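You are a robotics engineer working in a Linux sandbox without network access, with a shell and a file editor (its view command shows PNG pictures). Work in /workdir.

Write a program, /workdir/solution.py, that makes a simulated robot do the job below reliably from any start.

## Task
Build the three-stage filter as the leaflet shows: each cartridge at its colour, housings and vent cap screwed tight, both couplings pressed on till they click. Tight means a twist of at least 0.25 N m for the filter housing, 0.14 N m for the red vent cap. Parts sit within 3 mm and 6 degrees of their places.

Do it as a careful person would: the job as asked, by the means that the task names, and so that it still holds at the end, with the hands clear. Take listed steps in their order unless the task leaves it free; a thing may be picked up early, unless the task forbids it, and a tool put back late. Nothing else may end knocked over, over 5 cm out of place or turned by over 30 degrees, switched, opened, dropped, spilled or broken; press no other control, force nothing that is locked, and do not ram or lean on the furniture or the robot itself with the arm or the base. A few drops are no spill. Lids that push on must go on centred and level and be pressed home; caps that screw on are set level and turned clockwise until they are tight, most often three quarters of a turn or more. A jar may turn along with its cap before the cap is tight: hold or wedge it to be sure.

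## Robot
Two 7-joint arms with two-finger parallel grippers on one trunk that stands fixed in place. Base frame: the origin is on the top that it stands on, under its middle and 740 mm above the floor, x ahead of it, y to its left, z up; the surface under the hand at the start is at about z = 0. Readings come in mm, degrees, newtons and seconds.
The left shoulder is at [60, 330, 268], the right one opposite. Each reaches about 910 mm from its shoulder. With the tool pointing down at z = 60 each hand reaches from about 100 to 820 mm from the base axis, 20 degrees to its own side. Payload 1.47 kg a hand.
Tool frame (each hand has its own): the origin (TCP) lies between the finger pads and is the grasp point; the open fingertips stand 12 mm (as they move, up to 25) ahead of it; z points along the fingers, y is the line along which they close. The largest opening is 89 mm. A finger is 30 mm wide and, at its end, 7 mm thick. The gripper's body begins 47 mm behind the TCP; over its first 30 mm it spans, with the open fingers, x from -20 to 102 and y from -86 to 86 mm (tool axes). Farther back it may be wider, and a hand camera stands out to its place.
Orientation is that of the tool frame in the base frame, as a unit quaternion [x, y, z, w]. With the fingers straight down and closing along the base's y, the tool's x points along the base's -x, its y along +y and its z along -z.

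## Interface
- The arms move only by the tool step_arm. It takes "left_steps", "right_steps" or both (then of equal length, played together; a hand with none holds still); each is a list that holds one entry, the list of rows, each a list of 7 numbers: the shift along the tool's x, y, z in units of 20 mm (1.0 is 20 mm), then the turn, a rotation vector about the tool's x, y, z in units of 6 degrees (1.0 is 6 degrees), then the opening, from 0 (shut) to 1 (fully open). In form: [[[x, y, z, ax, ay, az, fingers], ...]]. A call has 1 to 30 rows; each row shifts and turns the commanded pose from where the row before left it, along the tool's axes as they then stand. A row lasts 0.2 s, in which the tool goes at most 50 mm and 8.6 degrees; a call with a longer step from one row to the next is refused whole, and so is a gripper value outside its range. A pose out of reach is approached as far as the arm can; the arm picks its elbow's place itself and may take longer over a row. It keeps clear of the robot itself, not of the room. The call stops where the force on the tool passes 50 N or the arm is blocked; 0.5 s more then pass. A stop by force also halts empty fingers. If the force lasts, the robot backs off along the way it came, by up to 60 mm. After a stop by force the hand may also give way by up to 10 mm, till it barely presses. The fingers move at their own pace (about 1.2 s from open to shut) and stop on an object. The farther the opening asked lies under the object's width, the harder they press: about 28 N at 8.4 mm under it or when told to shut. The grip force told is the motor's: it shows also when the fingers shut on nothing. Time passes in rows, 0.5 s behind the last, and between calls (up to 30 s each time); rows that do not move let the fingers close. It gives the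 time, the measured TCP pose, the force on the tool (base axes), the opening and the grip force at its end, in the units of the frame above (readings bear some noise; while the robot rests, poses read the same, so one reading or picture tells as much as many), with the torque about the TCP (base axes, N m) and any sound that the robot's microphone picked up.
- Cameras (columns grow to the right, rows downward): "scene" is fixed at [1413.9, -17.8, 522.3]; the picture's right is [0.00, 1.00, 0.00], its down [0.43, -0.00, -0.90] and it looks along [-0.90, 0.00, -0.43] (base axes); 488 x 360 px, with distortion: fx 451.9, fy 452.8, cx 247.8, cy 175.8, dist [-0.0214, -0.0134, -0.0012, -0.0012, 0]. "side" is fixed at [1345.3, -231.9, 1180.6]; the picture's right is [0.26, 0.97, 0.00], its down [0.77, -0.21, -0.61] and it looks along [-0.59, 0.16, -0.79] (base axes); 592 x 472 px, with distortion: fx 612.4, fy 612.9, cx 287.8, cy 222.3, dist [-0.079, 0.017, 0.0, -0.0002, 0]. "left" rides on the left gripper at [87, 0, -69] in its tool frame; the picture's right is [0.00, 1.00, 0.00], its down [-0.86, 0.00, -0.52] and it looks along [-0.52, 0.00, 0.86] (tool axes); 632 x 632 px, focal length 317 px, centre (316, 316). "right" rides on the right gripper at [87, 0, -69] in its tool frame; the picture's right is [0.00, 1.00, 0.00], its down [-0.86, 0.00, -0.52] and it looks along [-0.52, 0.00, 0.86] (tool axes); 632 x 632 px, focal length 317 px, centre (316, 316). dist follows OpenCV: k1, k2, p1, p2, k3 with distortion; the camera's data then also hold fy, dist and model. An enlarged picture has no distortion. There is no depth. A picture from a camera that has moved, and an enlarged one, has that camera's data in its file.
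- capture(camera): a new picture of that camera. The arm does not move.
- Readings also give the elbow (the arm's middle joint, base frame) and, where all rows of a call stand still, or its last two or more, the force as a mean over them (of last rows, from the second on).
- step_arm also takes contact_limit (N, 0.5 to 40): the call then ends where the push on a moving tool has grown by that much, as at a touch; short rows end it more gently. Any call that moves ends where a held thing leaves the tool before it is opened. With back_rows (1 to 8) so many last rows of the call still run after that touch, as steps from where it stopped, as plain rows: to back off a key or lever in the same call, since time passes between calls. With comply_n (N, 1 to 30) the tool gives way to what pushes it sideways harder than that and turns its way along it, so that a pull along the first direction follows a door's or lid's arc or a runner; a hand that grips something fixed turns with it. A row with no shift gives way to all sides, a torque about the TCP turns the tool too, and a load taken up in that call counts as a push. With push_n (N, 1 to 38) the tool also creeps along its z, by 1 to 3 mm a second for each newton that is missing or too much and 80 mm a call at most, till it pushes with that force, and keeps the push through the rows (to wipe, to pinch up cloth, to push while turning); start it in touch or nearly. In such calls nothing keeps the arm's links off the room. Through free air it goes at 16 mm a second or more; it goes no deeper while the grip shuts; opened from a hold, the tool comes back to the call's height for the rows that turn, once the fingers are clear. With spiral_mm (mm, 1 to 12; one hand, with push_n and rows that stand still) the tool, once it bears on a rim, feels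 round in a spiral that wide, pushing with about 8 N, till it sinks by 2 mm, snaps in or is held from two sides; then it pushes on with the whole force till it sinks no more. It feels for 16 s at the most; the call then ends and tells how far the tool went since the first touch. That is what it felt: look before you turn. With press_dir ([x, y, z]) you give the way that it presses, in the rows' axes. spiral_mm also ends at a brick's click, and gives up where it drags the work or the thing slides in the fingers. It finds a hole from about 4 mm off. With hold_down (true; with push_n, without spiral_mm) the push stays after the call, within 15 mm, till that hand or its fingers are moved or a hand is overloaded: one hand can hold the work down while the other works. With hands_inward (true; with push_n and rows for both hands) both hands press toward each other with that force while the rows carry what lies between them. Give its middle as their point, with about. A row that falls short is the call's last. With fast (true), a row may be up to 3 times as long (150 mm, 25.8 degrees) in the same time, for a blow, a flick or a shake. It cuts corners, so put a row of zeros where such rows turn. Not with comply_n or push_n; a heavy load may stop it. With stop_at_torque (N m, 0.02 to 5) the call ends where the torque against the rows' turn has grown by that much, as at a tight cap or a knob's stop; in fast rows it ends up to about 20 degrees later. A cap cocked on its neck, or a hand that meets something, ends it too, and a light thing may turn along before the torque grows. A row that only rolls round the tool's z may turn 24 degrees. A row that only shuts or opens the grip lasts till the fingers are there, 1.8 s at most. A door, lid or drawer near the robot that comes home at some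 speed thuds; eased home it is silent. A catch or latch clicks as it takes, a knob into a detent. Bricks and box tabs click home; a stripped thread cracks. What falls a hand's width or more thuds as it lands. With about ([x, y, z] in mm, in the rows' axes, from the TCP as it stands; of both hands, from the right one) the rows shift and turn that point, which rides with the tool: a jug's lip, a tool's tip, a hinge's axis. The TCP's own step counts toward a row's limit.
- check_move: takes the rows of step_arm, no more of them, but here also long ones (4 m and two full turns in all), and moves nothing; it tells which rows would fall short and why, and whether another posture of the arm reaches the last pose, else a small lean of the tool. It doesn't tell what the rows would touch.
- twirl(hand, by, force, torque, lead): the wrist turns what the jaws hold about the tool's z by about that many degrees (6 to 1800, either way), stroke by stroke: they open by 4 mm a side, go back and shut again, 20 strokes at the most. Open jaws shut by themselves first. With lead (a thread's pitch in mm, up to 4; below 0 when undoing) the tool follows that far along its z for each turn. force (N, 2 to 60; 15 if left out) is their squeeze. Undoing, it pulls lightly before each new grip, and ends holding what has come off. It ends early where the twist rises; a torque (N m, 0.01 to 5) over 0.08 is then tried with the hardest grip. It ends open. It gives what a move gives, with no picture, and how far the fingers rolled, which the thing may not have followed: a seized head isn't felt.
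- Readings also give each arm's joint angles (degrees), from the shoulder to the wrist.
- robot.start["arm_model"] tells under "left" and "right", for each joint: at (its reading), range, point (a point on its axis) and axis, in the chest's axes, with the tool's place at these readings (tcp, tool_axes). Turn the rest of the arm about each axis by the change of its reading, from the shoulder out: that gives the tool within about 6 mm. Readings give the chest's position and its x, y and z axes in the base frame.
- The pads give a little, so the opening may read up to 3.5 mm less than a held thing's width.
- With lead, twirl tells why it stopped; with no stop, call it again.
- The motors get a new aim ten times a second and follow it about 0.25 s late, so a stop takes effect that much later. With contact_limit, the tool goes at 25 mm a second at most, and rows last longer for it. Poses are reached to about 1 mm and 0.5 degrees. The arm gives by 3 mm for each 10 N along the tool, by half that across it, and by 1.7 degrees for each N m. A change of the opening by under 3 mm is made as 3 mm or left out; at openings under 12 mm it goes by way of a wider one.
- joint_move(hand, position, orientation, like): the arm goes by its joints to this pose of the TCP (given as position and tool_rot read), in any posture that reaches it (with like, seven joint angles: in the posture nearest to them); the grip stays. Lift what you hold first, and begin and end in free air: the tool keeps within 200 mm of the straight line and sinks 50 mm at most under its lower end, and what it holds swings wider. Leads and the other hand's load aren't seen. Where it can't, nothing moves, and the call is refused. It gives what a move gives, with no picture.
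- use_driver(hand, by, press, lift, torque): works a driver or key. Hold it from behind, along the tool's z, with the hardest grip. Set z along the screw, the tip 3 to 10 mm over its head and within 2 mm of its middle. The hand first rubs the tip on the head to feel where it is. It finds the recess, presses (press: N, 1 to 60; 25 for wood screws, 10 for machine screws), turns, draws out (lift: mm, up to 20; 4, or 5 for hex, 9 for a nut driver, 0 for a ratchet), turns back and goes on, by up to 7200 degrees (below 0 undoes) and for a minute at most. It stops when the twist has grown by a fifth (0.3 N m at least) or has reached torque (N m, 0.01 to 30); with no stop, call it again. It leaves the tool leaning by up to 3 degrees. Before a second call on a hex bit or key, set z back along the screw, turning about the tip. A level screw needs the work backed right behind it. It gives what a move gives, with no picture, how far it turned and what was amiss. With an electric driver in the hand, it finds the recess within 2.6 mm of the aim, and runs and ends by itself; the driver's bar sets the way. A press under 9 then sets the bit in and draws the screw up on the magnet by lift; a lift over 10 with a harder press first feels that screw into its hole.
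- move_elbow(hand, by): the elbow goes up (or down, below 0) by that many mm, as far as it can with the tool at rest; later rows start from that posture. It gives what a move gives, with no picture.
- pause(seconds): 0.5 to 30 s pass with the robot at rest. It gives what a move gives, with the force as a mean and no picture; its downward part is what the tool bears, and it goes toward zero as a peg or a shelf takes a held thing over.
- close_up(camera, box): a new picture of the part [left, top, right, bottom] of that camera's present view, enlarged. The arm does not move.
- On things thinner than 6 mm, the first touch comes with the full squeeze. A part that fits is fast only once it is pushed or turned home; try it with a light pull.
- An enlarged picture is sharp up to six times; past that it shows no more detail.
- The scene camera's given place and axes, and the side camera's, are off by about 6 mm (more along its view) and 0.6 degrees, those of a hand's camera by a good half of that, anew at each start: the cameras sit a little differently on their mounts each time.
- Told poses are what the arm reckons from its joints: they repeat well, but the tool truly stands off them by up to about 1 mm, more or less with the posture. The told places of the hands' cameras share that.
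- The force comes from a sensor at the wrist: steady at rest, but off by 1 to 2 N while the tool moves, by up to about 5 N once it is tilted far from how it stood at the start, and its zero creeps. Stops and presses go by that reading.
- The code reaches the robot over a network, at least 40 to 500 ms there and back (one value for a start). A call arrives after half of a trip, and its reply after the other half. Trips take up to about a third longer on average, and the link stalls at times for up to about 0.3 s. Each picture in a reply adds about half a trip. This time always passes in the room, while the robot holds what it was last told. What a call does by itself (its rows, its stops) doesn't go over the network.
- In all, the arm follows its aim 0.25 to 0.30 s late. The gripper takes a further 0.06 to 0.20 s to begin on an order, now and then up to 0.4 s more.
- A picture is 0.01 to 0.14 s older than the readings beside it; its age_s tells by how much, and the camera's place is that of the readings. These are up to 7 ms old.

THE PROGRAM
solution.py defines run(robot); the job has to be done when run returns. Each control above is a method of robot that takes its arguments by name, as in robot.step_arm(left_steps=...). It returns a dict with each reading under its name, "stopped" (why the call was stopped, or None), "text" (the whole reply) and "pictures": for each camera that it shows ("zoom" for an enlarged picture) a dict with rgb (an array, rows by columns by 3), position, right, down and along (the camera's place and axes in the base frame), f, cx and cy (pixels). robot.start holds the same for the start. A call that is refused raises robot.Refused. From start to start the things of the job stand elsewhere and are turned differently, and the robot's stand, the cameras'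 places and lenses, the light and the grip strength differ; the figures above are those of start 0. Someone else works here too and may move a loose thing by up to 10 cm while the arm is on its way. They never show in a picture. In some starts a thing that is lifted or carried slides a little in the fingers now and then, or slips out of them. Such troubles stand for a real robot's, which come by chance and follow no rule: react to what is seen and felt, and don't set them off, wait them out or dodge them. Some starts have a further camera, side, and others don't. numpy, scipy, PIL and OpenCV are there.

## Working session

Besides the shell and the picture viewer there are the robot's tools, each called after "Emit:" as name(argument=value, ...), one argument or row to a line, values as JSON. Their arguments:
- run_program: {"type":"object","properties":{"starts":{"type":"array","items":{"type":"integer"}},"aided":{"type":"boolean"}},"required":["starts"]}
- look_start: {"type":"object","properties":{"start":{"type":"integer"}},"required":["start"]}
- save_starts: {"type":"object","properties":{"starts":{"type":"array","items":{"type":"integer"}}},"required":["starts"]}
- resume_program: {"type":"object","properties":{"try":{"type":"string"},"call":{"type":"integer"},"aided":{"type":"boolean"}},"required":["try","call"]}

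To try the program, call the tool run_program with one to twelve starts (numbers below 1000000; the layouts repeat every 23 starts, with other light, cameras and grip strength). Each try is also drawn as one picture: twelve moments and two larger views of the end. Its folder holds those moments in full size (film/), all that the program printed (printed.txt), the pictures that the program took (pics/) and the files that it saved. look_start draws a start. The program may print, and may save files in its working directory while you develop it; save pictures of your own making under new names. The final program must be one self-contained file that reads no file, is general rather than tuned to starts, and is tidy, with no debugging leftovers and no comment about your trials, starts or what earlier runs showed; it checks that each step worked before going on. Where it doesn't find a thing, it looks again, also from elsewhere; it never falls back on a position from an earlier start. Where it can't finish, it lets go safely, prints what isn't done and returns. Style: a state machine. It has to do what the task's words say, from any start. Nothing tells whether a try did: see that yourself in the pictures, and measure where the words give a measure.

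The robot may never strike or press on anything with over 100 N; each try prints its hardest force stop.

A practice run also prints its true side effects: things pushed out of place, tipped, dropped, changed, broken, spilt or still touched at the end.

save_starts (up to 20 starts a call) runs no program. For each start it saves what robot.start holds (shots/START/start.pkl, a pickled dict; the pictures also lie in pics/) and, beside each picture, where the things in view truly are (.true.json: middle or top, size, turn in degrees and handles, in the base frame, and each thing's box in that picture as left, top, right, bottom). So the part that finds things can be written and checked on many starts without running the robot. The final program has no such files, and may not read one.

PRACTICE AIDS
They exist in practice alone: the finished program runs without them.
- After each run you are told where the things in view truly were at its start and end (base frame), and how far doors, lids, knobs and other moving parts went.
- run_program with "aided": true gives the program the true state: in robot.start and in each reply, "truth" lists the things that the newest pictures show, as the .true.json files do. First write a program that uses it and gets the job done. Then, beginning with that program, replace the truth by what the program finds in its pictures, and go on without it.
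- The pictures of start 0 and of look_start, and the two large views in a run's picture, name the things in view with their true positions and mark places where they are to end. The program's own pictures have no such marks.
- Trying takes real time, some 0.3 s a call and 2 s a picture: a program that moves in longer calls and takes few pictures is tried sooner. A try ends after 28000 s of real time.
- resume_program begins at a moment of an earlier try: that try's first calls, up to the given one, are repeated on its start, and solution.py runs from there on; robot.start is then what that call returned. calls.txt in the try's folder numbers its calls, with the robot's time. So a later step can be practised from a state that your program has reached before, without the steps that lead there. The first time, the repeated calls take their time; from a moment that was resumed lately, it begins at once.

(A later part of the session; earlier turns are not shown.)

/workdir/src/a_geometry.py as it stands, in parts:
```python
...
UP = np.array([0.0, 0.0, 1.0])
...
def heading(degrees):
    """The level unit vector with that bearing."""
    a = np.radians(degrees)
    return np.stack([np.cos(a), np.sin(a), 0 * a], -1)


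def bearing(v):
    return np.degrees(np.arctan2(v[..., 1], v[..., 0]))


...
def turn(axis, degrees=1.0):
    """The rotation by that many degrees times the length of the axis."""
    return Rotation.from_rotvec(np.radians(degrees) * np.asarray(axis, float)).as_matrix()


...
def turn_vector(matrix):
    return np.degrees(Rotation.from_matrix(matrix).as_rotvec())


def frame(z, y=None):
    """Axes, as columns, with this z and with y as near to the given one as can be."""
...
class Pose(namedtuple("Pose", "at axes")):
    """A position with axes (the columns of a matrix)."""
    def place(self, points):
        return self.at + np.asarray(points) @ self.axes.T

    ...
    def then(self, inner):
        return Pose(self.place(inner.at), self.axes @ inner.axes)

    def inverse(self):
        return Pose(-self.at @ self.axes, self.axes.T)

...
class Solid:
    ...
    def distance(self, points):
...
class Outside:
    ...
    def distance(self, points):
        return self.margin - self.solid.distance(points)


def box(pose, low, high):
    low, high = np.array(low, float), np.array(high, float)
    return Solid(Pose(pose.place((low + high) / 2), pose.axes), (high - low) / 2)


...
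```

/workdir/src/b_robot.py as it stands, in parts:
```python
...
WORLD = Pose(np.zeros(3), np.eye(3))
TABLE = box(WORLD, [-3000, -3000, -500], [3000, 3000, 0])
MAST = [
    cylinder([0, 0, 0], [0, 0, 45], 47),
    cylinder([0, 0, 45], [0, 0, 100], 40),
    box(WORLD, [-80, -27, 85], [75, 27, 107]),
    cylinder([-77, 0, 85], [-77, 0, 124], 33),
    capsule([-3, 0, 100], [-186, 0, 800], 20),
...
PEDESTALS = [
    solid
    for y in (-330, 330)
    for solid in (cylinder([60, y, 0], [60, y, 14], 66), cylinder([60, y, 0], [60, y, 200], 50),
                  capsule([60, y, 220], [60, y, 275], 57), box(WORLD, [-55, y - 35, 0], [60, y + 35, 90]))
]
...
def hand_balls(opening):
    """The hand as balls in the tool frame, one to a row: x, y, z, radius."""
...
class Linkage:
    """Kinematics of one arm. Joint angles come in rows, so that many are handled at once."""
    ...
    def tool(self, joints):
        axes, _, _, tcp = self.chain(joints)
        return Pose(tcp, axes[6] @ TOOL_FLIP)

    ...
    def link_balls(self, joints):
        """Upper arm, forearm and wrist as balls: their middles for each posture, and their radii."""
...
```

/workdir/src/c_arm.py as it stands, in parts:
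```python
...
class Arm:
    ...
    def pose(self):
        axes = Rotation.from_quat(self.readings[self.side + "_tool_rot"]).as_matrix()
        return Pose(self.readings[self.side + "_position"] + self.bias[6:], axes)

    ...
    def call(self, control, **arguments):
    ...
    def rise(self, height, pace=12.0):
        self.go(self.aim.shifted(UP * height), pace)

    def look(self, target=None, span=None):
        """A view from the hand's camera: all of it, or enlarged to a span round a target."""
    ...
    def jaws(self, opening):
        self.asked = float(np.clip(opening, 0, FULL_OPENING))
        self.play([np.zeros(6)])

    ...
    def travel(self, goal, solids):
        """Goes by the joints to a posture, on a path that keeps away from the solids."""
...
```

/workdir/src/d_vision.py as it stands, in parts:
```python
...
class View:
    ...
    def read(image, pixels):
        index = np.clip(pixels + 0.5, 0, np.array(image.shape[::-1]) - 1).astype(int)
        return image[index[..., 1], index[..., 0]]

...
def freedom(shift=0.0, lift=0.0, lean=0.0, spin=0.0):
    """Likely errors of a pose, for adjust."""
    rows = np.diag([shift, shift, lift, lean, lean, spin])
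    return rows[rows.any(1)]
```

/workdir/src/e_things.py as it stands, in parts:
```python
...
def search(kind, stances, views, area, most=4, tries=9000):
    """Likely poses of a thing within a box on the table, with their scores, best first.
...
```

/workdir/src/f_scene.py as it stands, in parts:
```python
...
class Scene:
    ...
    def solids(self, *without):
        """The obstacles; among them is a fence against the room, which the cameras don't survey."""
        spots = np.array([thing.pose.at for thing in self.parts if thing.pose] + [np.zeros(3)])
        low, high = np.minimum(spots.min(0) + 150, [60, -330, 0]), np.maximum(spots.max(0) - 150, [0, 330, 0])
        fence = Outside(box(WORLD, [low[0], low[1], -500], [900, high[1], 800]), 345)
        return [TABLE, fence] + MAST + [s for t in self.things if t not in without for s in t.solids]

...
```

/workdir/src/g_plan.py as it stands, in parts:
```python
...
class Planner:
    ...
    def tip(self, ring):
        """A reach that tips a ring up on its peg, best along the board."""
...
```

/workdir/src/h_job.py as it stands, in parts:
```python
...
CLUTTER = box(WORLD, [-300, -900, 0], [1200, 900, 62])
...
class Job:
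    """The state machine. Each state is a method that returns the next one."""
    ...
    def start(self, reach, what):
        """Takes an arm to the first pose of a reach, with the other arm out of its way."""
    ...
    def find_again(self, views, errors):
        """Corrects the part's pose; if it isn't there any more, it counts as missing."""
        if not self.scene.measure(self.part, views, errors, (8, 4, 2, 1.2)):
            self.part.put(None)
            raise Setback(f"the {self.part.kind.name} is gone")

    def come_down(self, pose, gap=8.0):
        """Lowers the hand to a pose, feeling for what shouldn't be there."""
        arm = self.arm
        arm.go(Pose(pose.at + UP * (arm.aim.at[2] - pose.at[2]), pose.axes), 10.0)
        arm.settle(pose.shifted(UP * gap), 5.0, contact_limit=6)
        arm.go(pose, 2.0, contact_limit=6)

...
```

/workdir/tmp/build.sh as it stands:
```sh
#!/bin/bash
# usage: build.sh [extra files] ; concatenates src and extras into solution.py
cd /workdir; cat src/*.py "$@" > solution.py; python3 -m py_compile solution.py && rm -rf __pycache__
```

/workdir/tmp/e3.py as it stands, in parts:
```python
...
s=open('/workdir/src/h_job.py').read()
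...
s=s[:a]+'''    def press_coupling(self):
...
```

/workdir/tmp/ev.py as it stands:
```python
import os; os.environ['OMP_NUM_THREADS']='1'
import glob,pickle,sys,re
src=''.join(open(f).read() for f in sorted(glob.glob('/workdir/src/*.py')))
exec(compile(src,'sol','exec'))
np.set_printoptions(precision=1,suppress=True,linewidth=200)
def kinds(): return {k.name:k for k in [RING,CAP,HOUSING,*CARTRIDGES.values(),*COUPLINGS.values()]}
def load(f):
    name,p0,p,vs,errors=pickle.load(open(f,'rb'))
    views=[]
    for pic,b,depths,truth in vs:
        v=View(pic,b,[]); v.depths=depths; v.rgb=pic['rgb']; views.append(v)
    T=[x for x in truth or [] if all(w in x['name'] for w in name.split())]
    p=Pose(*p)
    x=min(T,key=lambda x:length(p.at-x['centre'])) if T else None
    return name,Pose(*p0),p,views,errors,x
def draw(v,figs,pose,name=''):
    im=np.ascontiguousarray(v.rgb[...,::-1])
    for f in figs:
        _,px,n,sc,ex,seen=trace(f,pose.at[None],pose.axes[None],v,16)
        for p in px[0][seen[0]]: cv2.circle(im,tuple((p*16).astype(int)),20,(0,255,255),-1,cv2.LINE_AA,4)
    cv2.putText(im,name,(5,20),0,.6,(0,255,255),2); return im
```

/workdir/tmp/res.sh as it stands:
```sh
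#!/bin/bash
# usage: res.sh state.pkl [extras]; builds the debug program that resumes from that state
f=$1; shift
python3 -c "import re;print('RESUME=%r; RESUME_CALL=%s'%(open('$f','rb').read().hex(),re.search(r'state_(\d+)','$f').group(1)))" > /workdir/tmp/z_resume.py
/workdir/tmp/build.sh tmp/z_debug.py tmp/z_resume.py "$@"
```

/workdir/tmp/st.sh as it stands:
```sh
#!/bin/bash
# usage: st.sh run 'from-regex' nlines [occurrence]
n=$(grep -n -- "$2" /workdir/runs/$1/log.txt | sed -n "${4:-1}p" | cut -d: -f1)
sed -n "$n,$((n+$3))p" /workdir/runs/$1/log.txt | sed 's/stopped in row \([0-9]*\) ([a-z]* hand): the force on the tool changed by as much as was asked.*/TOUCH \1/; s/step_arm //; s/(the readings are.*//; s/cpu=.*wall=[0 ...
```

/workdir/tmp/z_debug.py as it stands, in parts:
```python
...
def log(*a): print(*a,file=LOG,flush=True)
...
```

Emit:
resume_program(
  try="044_start38",
  call=158,
)

```text
start 38: the program ran to its end; ended at 342 s after 3 calls; force stops 0; side effects: none; picture: runs/045_start38/film.png
truly, at the start (base frame, mm): red seal ring middle [234.0, 364.0, 21.0], turned -129.0 degrees; white sediment cartridge middle [509.0, 470.0, 42.0], turned 140.0 degrees; red seal ring middle [180.0, 298.0, 21.0], turned -129.0 degrees; black carbon cartridge middle [318.0, 468.0, 42.0], turned -7.0 degrees; red seal ring middle [127.0, 232.0, 21.0], turned -129.0 degrees; orange ceramic cartridge middle [408.0, 376.0, 42.0], turned -155.0 degrees; filter housing middle [153.0, -94.0, 57.0], turned -132.0 degrees; filter housing middle [-92.0, 146.0, 29.0], turned -119.0 degrees; filter housing middle [65.0, 95.0, 29.0], turned -30.0 degrees; blue hose coupling middle [442.0, 433.0, 13.0], turned 55.0 degrees; green hose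 coupling middle [574.0, 433.0, 24.0], turned -101.0 degrees; red vent cap middle [130.0, 130.0, 10.0], turned -23.0 degrees; filter leaflet middle [430.0, 28.0, 133.0], turned -144.0 degrees; seal board middle [180.0, 298.0, 11.0], turned -129.0 degrees
truly, at the end (base frame, mm): red seal ring middle [234.0, 364.0, 21.0], turned -129.0 degrees; white sediment cartridge middle [509.0, 470.0, 42.0], turned 140.0 degrees; red seal ring middle [180.0, 298.0, 21.0], turned -129.0 degrees; black carbon cartridge middle [318.0, 468.0, 42.0], turned -7.0 degrees; red seal ring middle [127.0, 232.0, 21.0], turned -129.0 degrees; orange ceramic cartridge middle [408.0, 376.0, 42.0], turned -155.0 degrees; filter housing middle [153.0, -94.0, 57.0], turned -132.0 degrees; filter housing middle [-92.0, 146.0, 29.0], turned -119.0 degrees; filter housing middle [65.0, 95.0, 29.0], turned -30.0 degrees; blue hose coupling middle [442.0, 433.0, 13.0], turned 55.0 degrees; green hose coupling middle [574.0, 433.0, 24.0], turned -101.0 degrees; red vent cap middle [179.0, 23.0, 56.0], turned -168.0 degrees; seal board middle [180.0, 298.0, 11.0], turned -129.0 degrees; filter leaflet middle [430.0, 28.0, 133.0], turned -144.0 degrees
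t: 341.6
left_position: [4.1, 12.2, 766.9]
left_tool_rot: [-0.583, 0.695, -0.272, -0.321]
left_contact_force: [-0.5, -0.4, -0.4]
left_torque: [0.01, -0.03, 0.06]
left_opening: 88.8
left_gripper_force: 0.1
left_joint angles: [96.7, -24.8, 1.2, 64.8, 1.8, 90.3, -1.0]
left_elbow: [68.0, 405.0, 556.0]
right_position: [127.1, 231.5, 69.7]
right_tool_rot: [0.997, -0.082, 0.0, 0.0]
right_contact_force: [-0.3, 0.5, 0.0]
right_torque: [-0.07, -0.04, 0.01]
right_opening: 65.9
right_gripper_force: 0.0
right_joint angles: [80.7, 29.2, 2.8, 104.7, -1.9, 46.1, 93.9]
right_elbow: [87.9, -143.0, 498.2]
right hand out of reach, approached as far as the arm can: row 4 (row 4: the arm would meet the robot's body; short by 18.0 mm and 0.0 degrees)
right joints allow a turn about the tool's z of: [0.0, 0.0]
chest position: [-0.0, -0.1, 267.8]
chest axes: [[1.0, 0.0, 0.0], [0.0, 1.0, 0.0], [0.0, 0.0, 1.0]]
right hand would fall short: row 1, 2, 4, 5 (row 1: the arm would meet the robot's body; short by 10.0 mm and 0.0 degrees; another posture of the arm reaches the last pose) ['stopped', 'text', 'right hand would fall short', 'pictures']
right hand would fall short: row 3, 4 (row 3: the arm would meet the other arm; short by 19.0 mm and 0.0 degrees; no clear posture reaches the last pose from here)
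```

```bash
cd /workdir && cat > tmp/q1.py <<'EOF'
import sys; sys.path.insert(0,'tmp')
from ev import *
def rep(side,j,oj,op):
    L=Linkage(side); O=Linkage('left' if side=='right' else 'right')
    t=L.tool(np.array(j,float)); b=hand_balls(op); P=t.place(b[:,:3]); links,rad=L.link_balls(np.array(j,float))
    print(side,t.at,t.axes[:,0])
    for nm,S in (('ped',PEDESTALS),('mast',MAST),('other',O.solids(np.array(oj,float)))):
        d=np.array([s.distance(P)-b[:,3] for s in S]); i,k=np.unravel_index(d.argmin(),d.shape)
        e=np.array([s.distance(links[5:])-rad[5:] for s in S]); i2,k2=np.unravel_index(e.argmin(),e.shape)
        print('  ',nm,'hand gap %.1f'%d.min(),'solid',i,'ball',b[k],'| link gap %.1f'%e.min(),'solid',i2,'link',k2+5)
rep('right',[80.7, 29.2, 2.8, 104.7, -1.9, 46.1, 93.9],[96.7, -24.8, 1.2, 64.8, 1.8, 90.3, -1.0],66)
rep('right',[ 82.,23.4,1.2,102.4,-0.6,54.2,3.],[96.7, -24.8, 1.2, 64.8, 1.8, 90.3, -1.0],89)
rep('right',[ 82.5,23.7,0.9,101.9,-0.4,54.3,93.],[96.7, -24.8, 1.2, 64.8, 1.8, 90.3, -1.0],76)
rep('right',[ 82.,23.,1,102,-1,54,93.],[96.7, -24.8, 1.2, 64.8, 1.8, 90.3, -1.0],89)
EOF
python3 tmp/q1.py
```

```text
right [126.9 231.5  70. ] [ 1.  -0.2  0. ]
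   ped hand gap 14.3 solid 6 ball [   0.  -22. -130.   35.] | link gap 42.5 solid 6 link 12
   mast hand gap 130.5 solid 2 ball [  0.   72.8 -60.9  10. ] | link gap 120.9 solid 4 link 9
   other hand gap 64.6 solid 3 ball [   0.    0. -250.   48.] | link gap 85.5 solid 0 link 12
right [128.2 229.5 131.8] [0.2 1.  0. ]
   ped hand gap 5.2 solid 6 ball [ 92.   0. -83.  22.] | link gap 70.7 solid 6 link 12
   mast hand gap 184.0 solid 2 ball [ -42.    0. -100.   25.] | link gap 126.2 solid 4 link 9
   other hand gap 52.6 solid 3 ball [   0.    0. -250.   48.] | link gap 78.2 solid 3 link 12
right [126.  232.  132.2] [ 1.  -0.2 -0. ]
   ped hand gap 11.5 solid 6 ball [  0. -22. -85.  35.] | link gap 68.7 solid 6 link 12
   mast hand gap 152.9 solid 2 ball [  0.   75.9 -65.3  10. ] | link gap 125.1 solid 4 link 9
   other hand gap 50.0 solid 3 ball [   0.    0. -250.   48.] | link gap 75.7 solid 3 link 12
right [131.8 233.6 138.8] [ 1.  -0.2  0. ]
   ped hand gap 13.8 solid 6 ball [ -42.    0. -100.   25.] | link gap 74.9 solid 6 link 12
   mast hand gap 155.5 solid 2 ball [-7.8 60.5  4.9  0. ] | link gap 127.8 solid 4 link 9
   other hand gap 52.9 solid 3 ball [   0.    0. -250.   48.] | link gap 78.4 solid 3 link 12
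```

View /workdir/runs/045_start38/film.png

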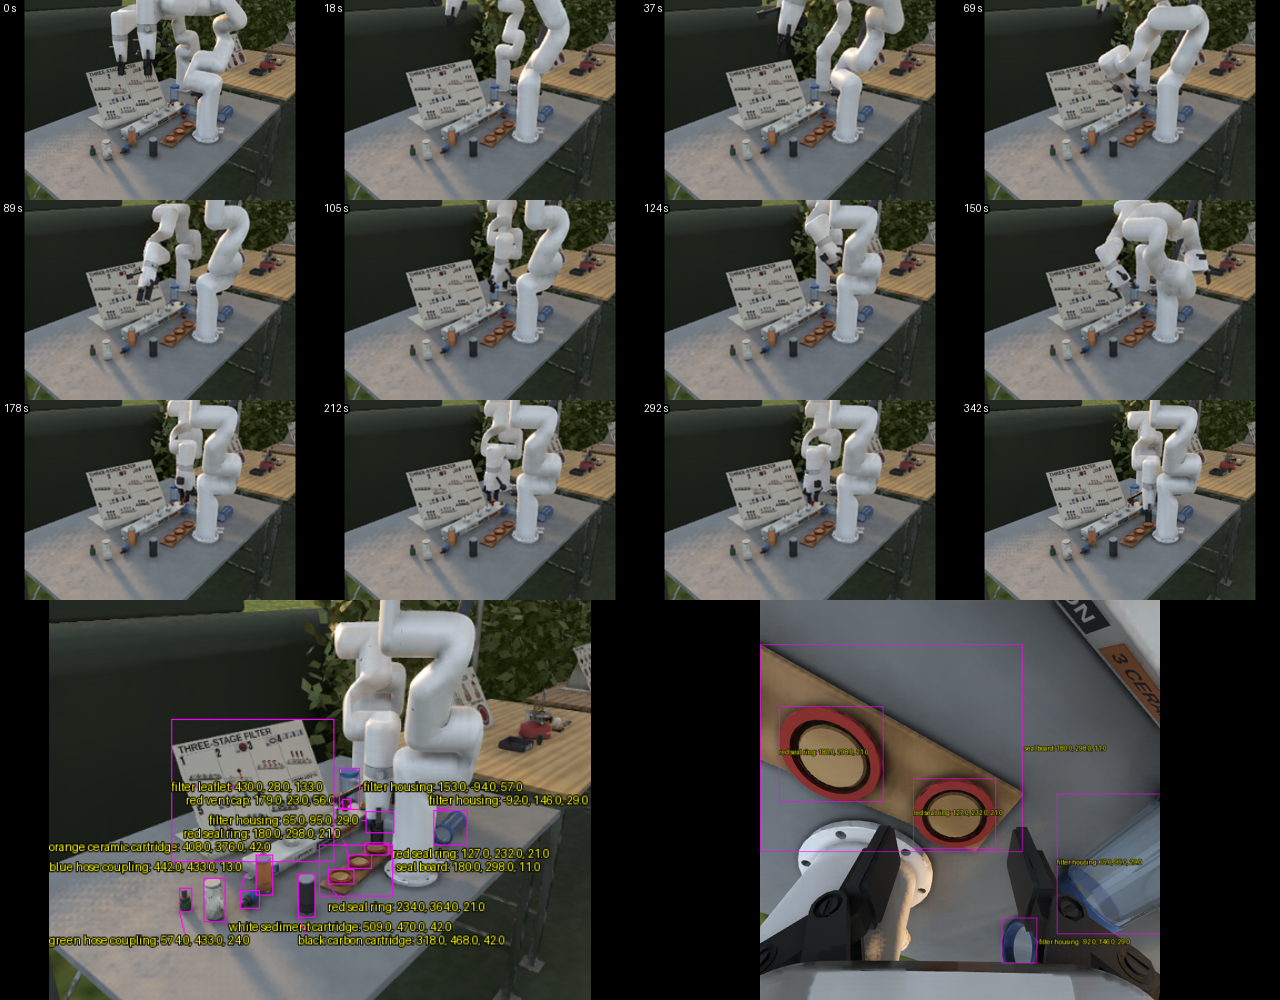

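```bash
cd /workdir && cat > tmp/z_exp.py <<'EOF'

import re,pickle
def probe(arm,poses,op):
    rows=[];cur=arm.aim
    for p in poses:
        s=cur.inverse().then(p); rows.append([float(v) for v in np.r_[s.at/20,turn_vector(s.axes)/6,op/89]]); cur=p
    t=arm.robot.check_move(**{arm.side+'_steps':[rows]})['text']
    m=re.search(r'\(row (\d+): ([^;]*); short by ([\d.]+) mm and ([\d.]+)',t)
    return (int(m.group(1)),m.group(2),float(m.group(3)),float(m.group(4))) if m else None
def run(robot):
    j=Job(robot); L,R=j.arms; out=[]
    for a in j.arms: a.rise(120)
    def go(arm,joints):
        arm.travel(np.array(joints,float),[TABLE,CLUTTER,box(WORLD,[380,150,0],[900,500,290])]+MAST+j.planner.other(arm).linkage.solids(j.planner.other(arm).joints))
    def series(tag,arm,centre,az,zs,yaws,op=66,far=260):
        other=j.planner.other(arm)
        for z in zs:
            for yaw in yaws:
                ax=turn(UP,yaw)@arm.aim.axes
                a=Pose(np.array([*centre,z])+far*heading(az),ax); b=Pose(np.array([*centre,z+0.0]),ax)
                r=probe(arm,[Pose(arm.aim.at,turn(UP,yaw/2)@arm.aim.axes),a,b],op)
                out.append((tag,arm.side,arm.joints,other.joints,centre,az,z,ax,op,arm.opening,r))
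    go(L,[97,-25,0,65,0,90,0]); go(R,[62,10,0,100,0,90,62])
    R.go(Pose(R.aim.at,frame(-UP,[0,1,0])))
    Y=range(-150,151,30)
    series('otherped',R,(60,330),-56,(35,70,130,200),Y)
    series('otherped0',R,(60,330),-56,(35,130),Y,op=0)
    series('mast',R,(0,0),0,(20,70,130),Y)
    series('mast',R,(0,0),-60,(20,70),Y,far=200)
    for j1 in (160,40,-20,-90):
        go(L,[j1,-25,0,65,0,90,0]); series(f'otherped j1={j1}',R,(60,330),-56,(35,130),(-90,0,90))
    go(R,[-20,-25,0,65,0,90,0]); go(L,[30,-10,0,70,0,80,30]); L.go(Pose(L.aim.at,frame(-UP,[0,1,0])))
    series('ownped',L,(60,330),-30,(35,70,130),Y,far=330)
    pickle.dump(out,open('probe.pkl','wb'))
EOF
tmp/build.sh tmp/z_exp.py
```

```text
(no output)
```

Emit:
run_program(
  starts=[23],
  aided=true,
)

```text
start 23: the program crashed; ended at 97 s after 172 calls; force stops 0; side effects: none; picture: runs/046_start23/film.png
truly, at the start (base frame, mm): red seal ring middle [430.0, -57.0, 21.0], turned -6.0 degrees; white sediment cartridge middle [168.0, -73.0, 42.0], turned 154.0 degrees; red seal ring middle [515.0, -66.0, 21.0], turned -6.0 degrees; black carbon cartridge middle [345.0, -19.0, 42.0], turned 165.0 degrees; red seal ring middle [599.0, -75.0, 21.0], turned -6.0 degrees; orange ceramic cartridge middle [247.0, -98.0, 42.0], turned -162.0 degrees; filter housing middle [857.0, 59.0, 29.0], turned -76.0 degrees; filter housing middle [871.0, -83.0, 29.0], turned -77.0 degrees; filter housing middle [745.0, -193.0, 29.0], turned 42.0 degrees; blue hose coupling middle [197.0, 36.0, 13.0], turned 46.0 degrees; green hose coupling middle [188.0, 241.0, 13.0], turned -109.0 degrees; red vent cap middle [600.0, -209.0, 10.0], turned -119.0 degrees; filter leaflet middle [615.0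, 300.0, 133.0], turned 12.0 degrees; seal board middle [515.0, -66.0, 11.0], turned -6.0 degrees
truly, at the end (base frame, mm): red seal ring middle [430.0, -57.0, 21.0], turned -6.0 degrees; white sediment cartridge middle [168.0, -73.0, 42.0], turned 154.0 degrees; red seal ring middle [515.0, -66.0, 21.0], turned -6.0 degrees; black carbon cartridge middle [345.0, -19.0, 42.0], turned 165.0 degrees; red seal ring middle [599.0, -75.0, 21.0], turned -6.0 degrees; orange ceramic cartridge middle [247.0, -98.0, 42.0], turned -162.0 degrees; filter housing middle [857.0, 59.0, 29.0], turned -76.0 degrees; filter housing middle [871.0, -83.0, 29.0], turned -77.0 degrees; filter housing middle [745.0, -193.0, 29.0], turned 42.0 degrees; blue hose coupling middle [197.0, 36.0, 13.0], turned 46.0 degrees; green hose coupling middle [188.0, 241.0, 13.0], turned -109.0 degrees; red vent cap middle [600.0, -209.0, 10.0], turned -119.0 degrees
Traceback (most recent call last):
  File "solution.py", line 1928, in run
    go(R,[-20,-25,0,65,0,90,0]); go(L,[30,-10,0,70,0,80,30]); L.go(Pose(L.aim.at,frame(-UP,[0,1,0])))
                                                              ~~~~^^^^^^^^^^^^^^^^^^^^^^^^^^^^^^^^^^^
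  File "solution.py", line 444, in go
    raise Setback(f"the {self.side} hand was stopped: {stopped}")
<run_path>.Setback: the left hand was stopped: out of reach
```

```bash
cd /workdir && python3 - <<'EOF'
s=open('tmp/z_exp.py').read()
s=s.replace("go(R,[62,10,0,100,0,90,62])\n    R.go(Pose(R.aim.at,frame(-UP,[0,1,0])))","go(R,[62,10,0,100,0,90,0])")
s=s.replace("go(L,[30,-10,0,70,0,80,30]); L.go(Pose(L.aim.at,frame(-UP,[0,1,0])))","go(L,[30,-10,0,70,0,80,0])")
s=s.replace("arm.opening,r))\n","arm.opening,r))\n        pickle.dump(out,open('probe.pkl','wb'))\n")
open('tmp/z_exp.py','w').write(s)
EOF
tmp/build.sh tmp/z_exp.py
```

```text
(no output)
```

Emit:
run_program(
  starts=[23],
  aided=true,
)

```text
start 23: the program ran to its end; ended at 93 s after 202 calls; force stops 0; side effects: none; picture: runs/047_start23/film.png
truly, at the start (base frame, mm): red seal ring middle [430.0, -57.0, 21.0], turned -6.0 degrees; white sediment cartridge middle [168.0, -73.0, 42.0], turned 154.0 degrees; red seal ring middle [515.0, -66.0, 21.0], turned -6.0 degrees; black carbon cartridge middle [345.0, -19.0, 42.0], turned 165.0 degrees; red seal ring middle [599.0, -75.0, 21.0], turned -6.0 degrees; orange ceramic cartridge middle [247.0, -98.0, 42.0], turned -162.0 degrees; filter housing middle [857.0, 59.0, 29.0], turned -76.0 degrees; filter housing middle [871.0, -83.0, 29.0], turned -77.0 degrees; filter housing middle [745.0, -193.0, 29.0], turned 42.0 degrees; blue hose coupling middle [197.0, 36.0, 13.0], turned 46.0 degrees; green hose coupling middle [188.0, 241.0, 13.0], turned -109.0 degrees; red vent cap middle [600.0, -209.0, 10.0], turned -119.0 degrees; filter leaflet middle [615.0, 300.0, 133.0], turned 12.0 degrees; seal board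 middle [515.0, -66.0, 11.0], turned -6.0 degrees
truly, at the end (base frame, mm): red seal ring middle [430.0, -57.0, 21.0], turned -6.0 degrees; white sediment cartridge middle [168.0, -73.0, 42.0], turned 154.0 degrees; red seal ring middle [515.0, -66.0, 21.0], turned -6.0 degrees; black carbon cartridge middle [345.0, -19.0, 42.0], turned 165.0 degrees; red seal ring middle [599.0, -75.0, 21.0], turned -6.0 degrees; orange ceramic cartridge middle [247.0, -98.0, 42.0], turned -162.0 degrees; filter housing middle [857.0, 59.0, 29.0], turned -76.0 degrees; filter housing middle [871.0, -83.0, 29.0], turned -77.0 degrees; filter housing middle [745.0, -193.0, 29.0], turned 42.0 degrees; blue hose coupling middle [197.0, 36.0, 13.0], turned 46.0 degrees; green hose coupling middle [188.0, 241.0, 13.0], turned -109.0 degrees; red vent cap middle [600.0, -209.0, 10.0], turned -119.0 degrees
```

```bash
cd /workdir && cat > tmp/q2.py <<'EOF'
import sys; sys.path.insert(0,'tmp')
from ev import *
D=pickle.load(open(sys.argv[1],'rb'))
last=None
for tag,side,j,oj,c,az,z,ax,op,aop,r in D:
    if (tag,az,z)!=last: print(); print(f'{tag:16s} az{az} z{z:3d}',end=' '); last=(tag,az,z)
    if not r or r[0]!=3: print('   --   ',end='' ); continue
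    t=Pose(np.array([*c,z])+r[2]*heading(az),ax); b=hand_balls(op); P=t.place(b[:,:3])
    S=MAST if 'mast' in tag else PEDESTALS
    d=np.array([s.distance(P)-b[:,3] for s in S]); 
    print(f'{r[2]:3.0f}{"b" if "body" in r[1] else "o" if "other" in r[1] else "?"}{d.min():3.0f}|',end='')
print(); print(set(x[-1][1] for x in D if x[-1]))
print([round(float(bearing(x[7][:,0])-x[5]+180)%360-180) for x in D[:11]])
EOF
python3 tmp/q2.py runs/047_start23/probe.pkl
```

```text
otherped         az-56 z 35 100b  8| 89b  9|112b 15|131b 21|158b 29|156b 23|179o 11|209b 19|183o 10|161b 31|154b 23|
otherped         az-56 z 70 103b 18| 89b  9|114b 31|131b 35|152b 23|150b 18|172o  8|198b 11|176o  7|154b 24|148b 17|
otherped         az-56 z130  99b 13| 91o  4|102b 15|119b 23|149o 20|158o 24|158o 13|198o 11|167o 13|152o 21|156o 24|
otherped         az-56 z200 106o 21| 96o 15|100o 17|121o 23|161o 25|167o 27|157o  6|205o 11|163o  3|165o 28|164o 25|
otherped0        az-56 z 35 100b 12| 89b  3|112b 23|131b 43|158b 51|156b 33|179o 11|209b 19|183o 10|161b 32|154b 45|
otherped0        az-56 z130  99b 13| 91o  4|102b 15|119b 28|149o 36|158o 29|158o 13|198o 11|167o 13|152o 21|156o 40|
mast             az0 z 20 114b-17|103b-12| 76b-18| 46b-36| 79b-17|104b-12|118b-15|118b-26|137b-11|167b-14|122b-24|
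mast             az0 z 70  93b-22| 85b-13| 50b-13| 27b -7| 57b-12| 87b-15| 93b-22| 93b-22| 77b-14|148b-12| 77b-16|
mast             az0 z130  73b -1| 62b -1| 16b -1| 11b -2| 16b -1| 65b -1| 76b -1| 70b -1| 61b -3|133b -2| 61b -2|
mast             az-60 z 20    --      --      --   105b-10|118b -3|119b  1|137b-14|167b-10|121b -2|   --      --   
mast             az-60 z 70    --      --      --    87b-12| 95b -6|100b  3| 86b -6|150b-11|105b -9|   --      --   
otherped j1=160  az-56 z 35 112b 15|156b 23|183o 10|
otherped j1=160  az-56 z130 102b 15|150o 17|163o 10|
otherped j1=40   az-56 z 35 112b 15|156b 23|191o 17|
otherped j1=40   az-56 z130 102b 15|157o 24|163o 10|
otherped j1=-20  az-56 z 35 112b 15|172o 39|252o 76|
otherped j1=-20  az-56 z130 148o 61|183o 48|236o 72|
otherped j1=-90  az-56 z 35 112b 15|194o 61|172o -0|
otherped j1=-90  az-56 z130 115o 28|206o 70|242o 78|
ownped           az-30 z 35    --      --   162b 37|183b 40|211b  3|265b -1|240b 24|189b 46|152b 28|   --      --   
ownped           az-30 z 70    --      --   150b 27|192b 49|221b 10|281b 15|264b 43|196b 53|141b 19|   --      --   
ownped           az-30 z130    --      --   146b 23|168b 25|293b 75|259b  4|284? 67|161b 18|146b 23|   --      --   
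{'the arm is stretched', "the arm would meet the robot's body", 'joint 4 at its end (1 is at the shoulder)', 'the arm would meet the other arm', 'joint 2, 4, 7 at its end (1 is at the shoulder)'}
[-32, -2, 28, 58, 88, 118, 148, 178, -152, -122, -92]
```

```bash
cd /workdir && cat > tmp/q2.py <<'EOF'
import sys; sys.path.insert(0,'tmp')
from ev import *
D=pickle.load(open(sys.argv[1],'rb'))
last=None
for tag,side,j,oj,c,az,z,ax,op,aop,r in D:
    if 'mast' in tag or 'own' in tag: continue
    if (tag,az,z)!=last: print(); print(f'{tag:16s} az{az} z{z:3d}',end=' '); last=(tag,az,z)
    if not r or r[0]!=3: print('   --   ',end='' ); continue
    t=Pose(np.array([*c,z])+r[2]*heading(az),ax); b=hand_balls(aop); P=t.place(b[:,:3])
    S=PEDESTALS+Linkage('left' if side=='right' else 'right').solids(oj)
    d=np.array([s.distance(P)-b[:,3] for s in S]); i,k=np.unravel_index(d.argmin(),d.shape)
    print(f'{r[2]:3.0f}{"b" if "body" in r[1] else "o" if "other" in r[1] else "?"}{d.min():3.0f} s{i-4} b{k%46 if k<92 else k}|',end='')
print(); b=hand_balls(89); print(len(b)); print(b[[20,25,29,37,41,42,43,44,45]], b[-20:])
EOF
python3 tmp/q2.py runs/047_start23/probe.pkl | head -14
```

```text
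otherped         az-56 z 35 100b 14 s0 b15| 89b  9 s1 b163|112b 21 s0 b39|131b 19 s0 b39|158b 23 s1 b146|156b 16 s1 b146|179o 11 s2 b166|209b 19 s2 b166|183o 10 s2 b166|161b 23 s1 b20|154b 16 s1 b20|
otherped         az-56 z 70 103b 19 s1 b5| 89b  9 s1 b163|114b 32 s1 b39|131b 28 s1 b39|152b 18 s1 b146|150b 10 s1 b146|172o  8 s2 b166|198b 11 s1 b160|176o  7 s2 b166|154b 16 s1 b20|148b 11 s1 b20|
otherped         az-56 z130  99b 13 s2 b163| 91o  4 s2 b163|102b 15 s2 b163|119b 16 s1 b39|149o 12 s2 b146|158o 14 s2 b146|158o 13 s2 b164|198o 11 s1 b160|167o 13 s1 b160|152o 11 s2 b20|156o 15 s2 b20|
otherped         az-56 z200 106o 19 s2 b5| 96o 15 s2 b163|100o 17 s2 b34|121o 16 s2 b40|161o 19 s2 b146|167o 20 s2 b146|157o  6 s2 b160|205o 11 s2 b160|163o  3 s2 b160|165o 20 s2 b20|164o 19 s2 b20|
otherped0        az-56 z 35 100b 14 s0 b15| 89b  9 s1 b163|112b 21 s0 b39|131b 19 s0 b39|158b 23 s1 b146|156b 16 s1 b146|179o 11 s2 b166|209b 19 s2 b166|183o 10 s2 b166|161b 23 s1 b20|154b 16 s1 b20|
otherped0        az-56 z130  99b 13 s2 b163| 91o  4 s2 b163|102b 15 s2 b163|119b 16 s1 b39|149o 12 s2 b146|158o 14 s2 b146|158o 13 s2 b164|198o 11 s1 b160|167o 13 s1 b160|152o 11 s2 b20|156o 15 s2 b20|
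otherped j1=160  az-56 z 35 112b 21 s0 b39|156b 16 s1 b146|183o 10 s2 b166|
otherped j1=160  az-56 z130 102b 15 s2 b163|150o -9 s7 b166|163o 10 s1 b160|
otherped j1=40   az-56 z 35 112b 21 s0 b39|156b 16 s1 b146|191o -8 s4 b166|
otherped j1=40   az-56 z130 102b 15 s2 b163|157o 13 s2 b146|163o -1 s4 b164|
otherped j1=-20  az-56 z 35 112b 16 s4 b165|172o  3 s4 b166|252o -1 s4 b166|
otherped j1=-20  az-56 z130 148o -6 s4 b163|183o -8 s4 b159|236o -5 s6 b166|
otherped j1=-90  az-56 z 35 112b 21 s0 b39|194o -2 s5 b166|172o -8 s5 b166|
```

```bash
cd /workdir && tmp/st.sh 044_start34 '^tip_ring' 42 | grep -v joint_move; echo; tmp/st.sh 044_start42 '^tip_ring' 130 | grep -v joint_move | cut -c1-140
```

```text
tip_ring call 131 t=335  seal ring
    #136 right [ 529.  -145.6  132. ] F [-0.3  0.4  0.4] o 66.0  
  007_tip_ring seal ring ok=True sc=0.87 at [ 529.8 -145.6   21.3] tilt 0.0 moved [0.5 0.4 0. ] 0.0 err [-0.2  0.4  0.3] ttilt 0
    #139 right [ 528.  -146.3  131.8] F [-0.2  0.3  0.3] o 66.0  
    #140 right [ 528.3 -146.8   49.2] F [-0.5  0.   0.2] o 66.0  
    #141 right [ 528.2 -146.8   36.5] F [-0.4  0.2  0.2] o 66.0  
    #142 right [ 528.3 -146.5   38. ] F [-1.2 -0.1  2.7] o 58.4  
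    #143 right [ 533.6 -147.6   44. ] F [ 0.  -0.1  3.6] o 55.2  
    #144 right [ 542.8 -148.7   43.2] F [-3.6  1.2 10.6] o 58.4  
    #145 right [ 542.9 -149.    43.2] F [-0.1  0.4  0.2] o 64.3  
    #146 right [ 542.2 -150.5  133.1] F [-0.2  0.4  0.1] o 64.3  
fetch_ring call 146 t=369  seal ring
    #148 right [ 519.2 -142.7  142.3] F [-0.4  0.3  0.2] o 24.4  
  008_fetch_ring seal ring ok=True sc=0.87 at [ 538.4 -145.8   21.3] tilt 0.8 moved [-1.9  2.7 -0. ] 17.5 err [-0.6  0.2  0.3] ttilt 0
SETBACK the ring doesn't lean on its peg
recover call 150 t=373  seal ring
    #151 right [ 519.2 -142.7  142.2] F [-0.4  0.2  0.2] o 34.4  
    #152 right [ 518.9 -142.9  237.4] F [-0.3  0.1  0.2] o 34.4  
choose call 152 t=381  
tip_ring call 152 t=381  seal ring
    #154 right [ 538.7 -145.8  132. ] F [-0.4  0.1  0.5] o 66.4  
  009_tip_ring seal ring ok=True sc=0.87 at [ 538.5 -146.4   21.3] tilt 0.8 moved [ 0.  -0.6  0. ] 0.0 err [-0.5 -0.4  0.3] ttilt 0
    #157 right [ 537.3 -147.9  131.7] F [-0.2  0.2  0.3] o 66.4  
    #158 right [ 537.3 -147.6   49.3] F [-0.1  0.2  0.5] o 66.4  
    #159 right [ 537.  -148.    36.9] F [-0.3  0.1  0.5] o 66.4  
    #160 right [ 537.1 -147.9   37.4] F [-0.5  0.1  0.7] o 58.4  
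    #161 right [ 541.2 -148.8   42. ] F [-0.2  0.2  0.1] o 58.4  
    #162 right [ 551.5 -151.5   37.8] F [ 0.   0.2 -0.2] o 58.4  
    #163 right [ 551.6 -151.3   37.6] F [-0.1  0.3  0.1] o 64.3  
    #164 right [ 551.1 -151.6  133.6] F [-0.1  0.2  0.3] o 64.3  
fetch_ring call 164 t=406  seal ring
    #166 right [ 527.9 -143.6  142.4] F [-0.5  0.1  0.2] o 24.4  
  010_fetch_ring seal ring ok=True sc=0.87 at [ 549.1 -146.6   21.1] tilt 18.3 moved [ 0.1  2.7 -0.1] 3.1 err [0.1 0.4 2.1] ttilt 18
    #169 right [ 527.  -141.5  142.3] F [-0.4 -0.1  0.2] o 24.4  
    #170 right [ 526.3 -142.3   64.2] F [-0.3  0.1  0.4] o 24.4  
    #171 right [ 526.8 -142.2   50.4] F [-0.4  0.   0.3] o 24.4  

tip_ring call 239 t=484  seal ring
    #242 right [ 368.  -305.3  131.8] F [ 0.4 -0.1  0.4] o 65.5  
  009_tip_ring seal ring ok=True sc=0.87 at [ 367.8 -305.8   21.3] tilt 0.0 moved [-0.2 -0.6  0. ] 0.0 err [-0.2  0.2  0.3] ttilt 0
    #245 right [ 366.5 -304.1  131.9] F [ 0.4 -0.1  0.4] o 65.5  
    #246 right [ 366.4 -304.4   48.8] F [ 0.4 -0.1  0.4] o 65.5  
    #247 right [ 366.9 -304.3   37. ] F [0.3 0.  0.4] o 65.5  
    #248 right [ 367.  -304.3   37.3] F [ 0.2 -0.2  1. ] o 58.4  
    #249 right [ 370.5 -307.7   42.3] F [ 0.2 -0.8  1.9] o 56.7  
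    #250 right [ 378.7 -314.4   40.2] F [-1.7  2.1  9. ] o 58.4  
    #251 right [ 378.5 -314.6   40.2] F [0.2 0.  0.3] o 63.7  
    #252 right [ 377.5 -314.7  132.1] F [-0.1  0.   0. ] o 63.7  
fetch_ring call 252 t=510  seal ring
    #255 right [ 360.1 -298.4  141.8] F [ 0.4 -0.3  0.2] o 23.4  
  010_fetch_ring seal ring ok=True sc=0.87 at [ 374.  -311.9   21.2] tilt 1.1 moved [-1.7  1.5 -0.1] 17.0 err [0.  1.1 0.2] ttilt 0
SETBACK the ring doesn't lean on its peg
recover call 257 t=518  seal ring
    #258 right [ 360.1 -298.4  141.8] F [ 0.4 -0.3  0.3] o 33.6  
    #259 right [ 359.8 -298.   237.7] F [0.1 0.2 0.3] o 33.6  
choose call 259 t=524  
tip_ring call 259 t=524  seal ring
    #261 right [ 374.1 -312.   131.6] F [ 0.3 -0.1  0.5] o 65.5  
  011_tip_ring seal ring ok=True sc=0.87 at [ 373.9 -311.7   21.2] tilt 1.1 moved [-0.1  0.2  0. ] 0.0 err [-0.1  1.3  0.2] ttilt 0
    #264 right [ 372.9 -310.9  131.6] F [ 0.5 -0.2  0.5] o 65.5  
    #265 right [ 372.4 -310.7   49.2] F [ 0.2 -0.1  0.7] o 65.5  
    #266 right [ 373.2 -310.8   36.6] F [ 0.5 -0.1  0.7] o 65.5  
    #267 right [ 373.3 -310.8   36.8] F [0.4 0.  1.1] o 58.4  
    #268 right [ 376.2 -313.7   42.5] F [-0.1 -0.1  1.7] o 57.7  
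    #269 right [ 384.4 -320.1   40.4] F [-2.1  2.4  8.6] o 58.4  
    #270 right [ 384.1 -320.2   40.4] F [ 0.1 -0.1  0.1] o 63.7  
    #271 right [ 383.7 -321.   132.3] F [ 0.1 -0.1 -0.1] o 63.7  
fetch_ring call 271 t=548  seal ring
    #273 right [ 366.1 -304.5  142.3] F [0.5 0.  0.4] o 23.4  
  012_fetch_ring seal ring ok=True sc=0.85 at [ 381.1 -317.4   21.2] tilt 0.8 moved [-0.7  1.8 -0.1] 17.3 err [0.1 0.6 0.2] ttilt 0
SETBACK the ring doesn't lean on its peg
recover call 275 t=552  seal ring
    #276 right [ 366.1 -304.5  142.2] F [0.5 0.  0.3] o 33.6  
    #277 right [ 366.1 -304.   237. ] F [ 0.4 -0.2  0.4] o 33.6  
choose call 277 t=559  
tip_ring call 277 t=559  seal ring
    #279 right [ 381.2 -317.4  132. ] F [ 0.4 -0.4  0.4] o 65.5  
  013_tip_ring seal ring ok=True sc=0.86 at [ 380.8 -317.2   21.2] tilt 0.8 moved [-0.3  0.2  0. ] 0.0 err [-0.2  0.8  0.2] ttilt 0
    #282 right [ 380.2 -316.5  132. ] F [ 0.6 -0.2  0.4] o 65.5  
    #283 right [ 379.3 -316.2   48.8] F [ 0.3 -0.1  0.4] o 65.5  
    #284 right [ 379.7 -316.5   36.6] F [0.3 0.  0.3] o 65.5  
    #285 right [ 379.9 -316.5   37. ] F [ 0.4 -0.1  0.8] o 58.4  
    #286 right [ 383.1 -319.3   41.8] F [ 0.1 -0.1  0.1] o 51.4 stopped in row 6 (right hand): the held thing left the tool; the commanded p
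    #288 right [ 383.2 -319.4   41.9] F [ 0.  -0.2  0.1] o 51.4  
    #289 right [ 390.4 -326.2   37.2] F [ 0.  -0.2  1.1] o 51.4  
    #290 right [ 390.5 -326.1   37.1] F [0.4 0.1 0.1] o 63.7  
    #291 right [ 391.2 -326.4  132.2] F [0.  0.  0.1] o 63.7  
fetch_ring call 291 t=584  seal ring
    #293 right [ 372.7 -310.1  138.7] F [0.3 0.1 0.2] o 23.4  
  014_fetch_ring seal ring ok=True sc=0.86 at [ 378.8 -313.2   21. ] tilt 1.6 moved [-10.   11.6  -0.1] 16.6 err [-0.2  0.8  0. ] ttilt 0
SETBACK the ring doesn't lean on its peg
recover call 295 t=589  seal ring
    #296 right [ 372.7 -310.1  138.6] F [ 0.4 -0.1  0.2] o 33.6  
    #297 right [ 373.2 -309.6  233.8] F [0.4 0.  0.2] o 33.6  
choose call 297 t=596  
tip_ring call 297 t=596  seal ring
    #299 right [ 379.1 -313.1  131.9] F [0.3 0.  0.3] o 65.5  
  015_tip_ring seal ring ok=True sc=0.86 at [ 378.8 -313.    21. ] tilt 1.6 moved [-0.   0.2  0. ] 0.0 err [-0.2  1.   0. ] ttilt 0
    #302 right [ 378.  -312.3  132. ] F [ 0.6 -0.3  0.4] o 65.5  
    #303 right [ 377.8 -312.4   48.6] F [0.4 0.  0.5] o 65.5  
    #304 right [ 378.  -312.4   37. ] F [ 0.2 -0.1  0.6] o 65.5  
    #305 right [ 378.2 -312.4   37.2] F [ 0.5 -0.1  1.2] o 58.4  
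    #306 right [ 381.4 -315.1   42.1] F [-0.2  0.4  0.8] o 57.0  
    #307 right [ 388.4 -322.2   37.8] F [ 0.  -0.1  0.2] o 58.4  
    #308 right [ 388.  -322.1   37.7] F [ 0.2 -0.1  0.4] o 64.4  
    #309 right [ 388.5 -322.1  133. ] F [0.3 0.1 0. ] o 64.4  
fetch_ring call 309 t=618  seal ring
    #311 right [ 370.9 -305.8  142.3] F [ 0.5 -0.2  0.8] o 24.5  
  016_fetch_ring seal ring ok=True sc=0.87 at [ 387.4 -319.    20.9] tilt 18.1 moved [ 0.6  1.5 -0.2] 0.1 err [0.4 1.  1.9] ttilt 18
    #314 right [ 370.5 -302.7  142. ] F [0.5 0.  0.5] o 24.5  
    #315 right [ 370.9 -303.    64.2] F [ 0.4 -0.2  0.6] o 24.5  
    #316 right [ 370.4 -303.    50.3] F [ 0.3 -0.2  0.6] o 24.5  
    #317 right [ 370.5 -303.2   46.3] F [ 0.6 -0.2  1.1] o 24.5 TOUCH 16
    #318 right [ 370.5 -303.2   46.4] F [ 0.4 -0.5  1. ] o 11.9  
    #319 right [ 370.6 -303.   141.9] F [ 0.4 -0.3  0.8] o 11.9  
set_ring call 319 t=640  seal ring
  017_set_ring seal ring ok=True sc=0.76 at [ 387.6 -318.6  115.4] tilt 15.2 moved [ 0.1  0.2 -0.4] 3.5 err [-0.4  0.4  0.4] ttilt 15
  018_set_ring seal ring ok=True sc=0.73 at [283.  -83.4 150.7] tilt 0.4 moved [-1.1  1.7  0.7] 0.3 err [0.  0.6 0.7] ttilt 0
    #326 right [312.  -82.5 111.4] F [ 0.6 -0.4  0.6] o 11.9  
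    #327 right [311.5 -83.2  97.4] F [ 0.5 -0.3  0.4] o 11.9  
    #328 right [311.6 -82.9  99.8] F [ 0.6 -0.3  0.5] o 11.9  
    #329 right [312.  -82.8  75.6] F [ 0.8 -0.1  0.4] o 11.9  
    #330 right [312.4 -82.8  72.2] F [ 0.7 -0.3  0.8] o 11.9 TOUCH 7
    #331 right [313.  -82.8  72.2] F [ 2.9 -0.4  0.4] o 15.0  
    #332 right [312.  -82.8 167.4] F [ 0.6 -0.3  0.2] o 15.7  
check call 332 t=666  seal ring
    #334 right [288.5   8.4 127.5] F [ 1.1 -0.8  0.5] o 88.9  
  019_check seal ring ok=True sc=0.73 at [282.5 -83.5  37.4] tilt 1.5 moved [-0.4  0.7  0.2] 1.5 err [0.5 0.5 0.4] ttilt 0
choose call 336 t=671  
tip_ring call 336 t=671  seal ring
    #341 left [ 306.7 -245.9  131.8] F [ 0.8 -0.5 -0.3] o 66.1  
  020_tip_ring seal ring ok=True sc=0.85 at [ 318.5 -254.8   21.3] tilt 0.0 moved [11.8 -8.4  0. ] 0.0 err [0.5 1.2 0.3] ttilt 0
    #344 left [ 319.1 -255.5  131.4] F [ 0.9 -0.4 -0.3] o 66.1  
    #345 left [ 319.4 -255.9   48.2] F [ 0.7 -0.1  0. ] o 66.1  
    #346 left [ 319.8 -255.9   36.1] F [ 1.  -0.5 -0.4] o 66.1  
    #347 left [ 319.8 -256.1   36.6] F [ 0.9 -0.5  0.1] o 58.4  
    #348 left [ 323.3 -258.7   41.2] F [ 1.  -0.2 -0.4] o 57.0  
    #349 left [ 329.8 -265.8   36.9] F [ 1.  -0.3 -0.6] o 58.4  
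    #350 left [ 330.9 -265.9   36.8] F [ 0.9 -0.6 -0.1] o 63.7  
    #351 left [ 330.4 -265.6  131.5] F [ 1.1 -0.3  0.1] o 63.7  
fetch_ring call 351 t=701  seal ring
    #353 left [ 310.6 -247.8  139. ] F [ 1.  -0.5 -0.2] o 24.5  
  021_fetch_ring seal ring ok=True sc=0.86 at [ 327.4 -262.9   21.2] tilt 18.1 moved [ 0.9 -0.5 -0.1] 1.3 err [0.4 0.1 2.2] ttilt 18
    #356 left [ 313.  -248.5  138.9] F [ 0.9 -0.5 -0.3] o 24.5  
    #357 left [ 312.4 -248.9   60.1] F [ 0.8 -0.6 -0.4] o 24.5  
    #358 left [ 312.2 -248.9   46.9] F [0.4 0.  1. ] o 24.5  
    #359 left [ 312.1 -248.9   46.9] F [ 0.7 -0.3  0.4] o 24.5 TOUCH 3
    #360 left [ 312.2 -248.9   47. ] F [ 0.9 -0.3 -0.1] o 11.9  
    #361 left [ 312.6 -248.6  108.6] F [ 0.8 -0.2 -0.1] o 0.0 stopped in row 8 (left hand): the held thing left the tool; the commanded pose
SETBACK the left hand was stopped: stopped in row 8 (left hand): the held thing left the tool; the commanded pose is now the measured one
```

```bash
cd /workdir && ls runs/044_start34/state_*.pkl | head -5; cat > tmp/z_exp.py <<'EOF'

def _tip(self):
    ring = self.part
    reach = self.planner.tip(ring)
    arm = self.start(reach, "tip a ring up")
    planned = ring.pose.at
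    self.find_again([arm.look(planned, 140)], freedom(shift=4))
    pinch, rolled, shifted = (pose.shifted(ring.pose.at - planned) for pose in reach.poses[-3:])
    self.come_down(pinch, 12.0)
    arm.jaws(52)
    for k in (2,3,10,40):
        arm.rise(k,2.0); arm.call('pause',seconds=1.0)
        log('grip',arm.opening,arm.readings[arm.side+'_gripper_force'])
        v=arm.look(arm.pose.at-15*UP,140); cv2.imwrite(f'x_{k}.jpg',v.rgb[...,::-1])
    return None
Job.tip_ring=_tip
EOF
tmp/res.sh runs/044_start34/state_131.pkl tmp/z_exp.py
```

```text
runs/044_start34/state_1010.pkl
runs/044_start34/state_131.pkl
runs/044_start34/state_152.pkl
runs/044_start34/state_199.pkl
runs/044_start34/state_212.pkl
```

Emit:
resume_program(
  try="044_start34",
  call=131,
)

```text
start 34: the program ran to its end; ended at 390 s after 33 calls; force stops 0; side effects: none; picture: runs/048_start34/film.png
truly, at the start (base frame, mm): red seal ring middle [366.0, -100.0, 21.0], turned -15.0 degrees; white sediment cartridge middle [77.0, -168.0, 42.0], turned 14.0 degrees; red seal ring middle [448.0, -123.0, 21.0], turned -15.0 degrees; black carbon cartridge middle [226.0, -52.0, 42.0], turned 143.0 degrees; red seal ring middle [530.0, -146.0, 21.0], turned -15.0 degrees; orange ceramic cartridge middle [187.0, 126.0, 42.0], turned 125.0 degrees; filter housing middle [880.0, -25.0, 29.0], turned 114.0 degrees; filter housing middle [798.0, -168.0, 29.0], turned 122.0 degrees; filter housing middle [756.0, -29.0, 29.0], turned -16.0 degrees; blue hose coupling middle [180.0, 36.0, 13.0], turned -136.0 degrees; green hose coupling middle [148.0, -19.0, 24.0], turned 8.0 degrees; red vent cap middle [624.0, -145.0, 10.0], turned 34.0 degrees; filter leaflet middle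 [416.0, 319.0, 133.0], turned 5.0 degrees; seal board middle [448.0, -123.0, 11.0], turned -15.0 degrees
truly, at the end (base frame, mm): red seal ring middle [366.0, -100.0, 21.0], turned -15.0 degrees; white sediment cartridge middle [77.0, -168.0, 42.0], turned 14.0 degrees; red seal ring middle [448.0, -123.0, 21.0], turned -15.0 degrees; black carbon cartridge middle [226.0, -52.0, 42.0], turned 143.0 degrees; red seal ring middle [528.0, -146.0, 21.0], turned -15.0 degrees; orange ceramic cartridge middle [187.0, 126.0, 42.0], turned 125.0 degrees; filter housing middle [880.0, -25.0, 29.0], turned 114.0 degrees; filter housing middle [798.0, -168.0, 29.0], turned 122.0 degrees; filter housing middle [756.0, -29.0, 29.0], turned -16.0 degrees; blue hose coupling middle [180.0, 36.0, 13.0], turned -136.0 degrees; green hose coupling middle [148.0, -19.0, 24.0], turned 8.0 degrees; red vent cap middle [607.0, 60.0, 56.0], turned 11.0 degrees; seal board middle [448.0, -123.0, 11.0], turned -15.0 degrees
```

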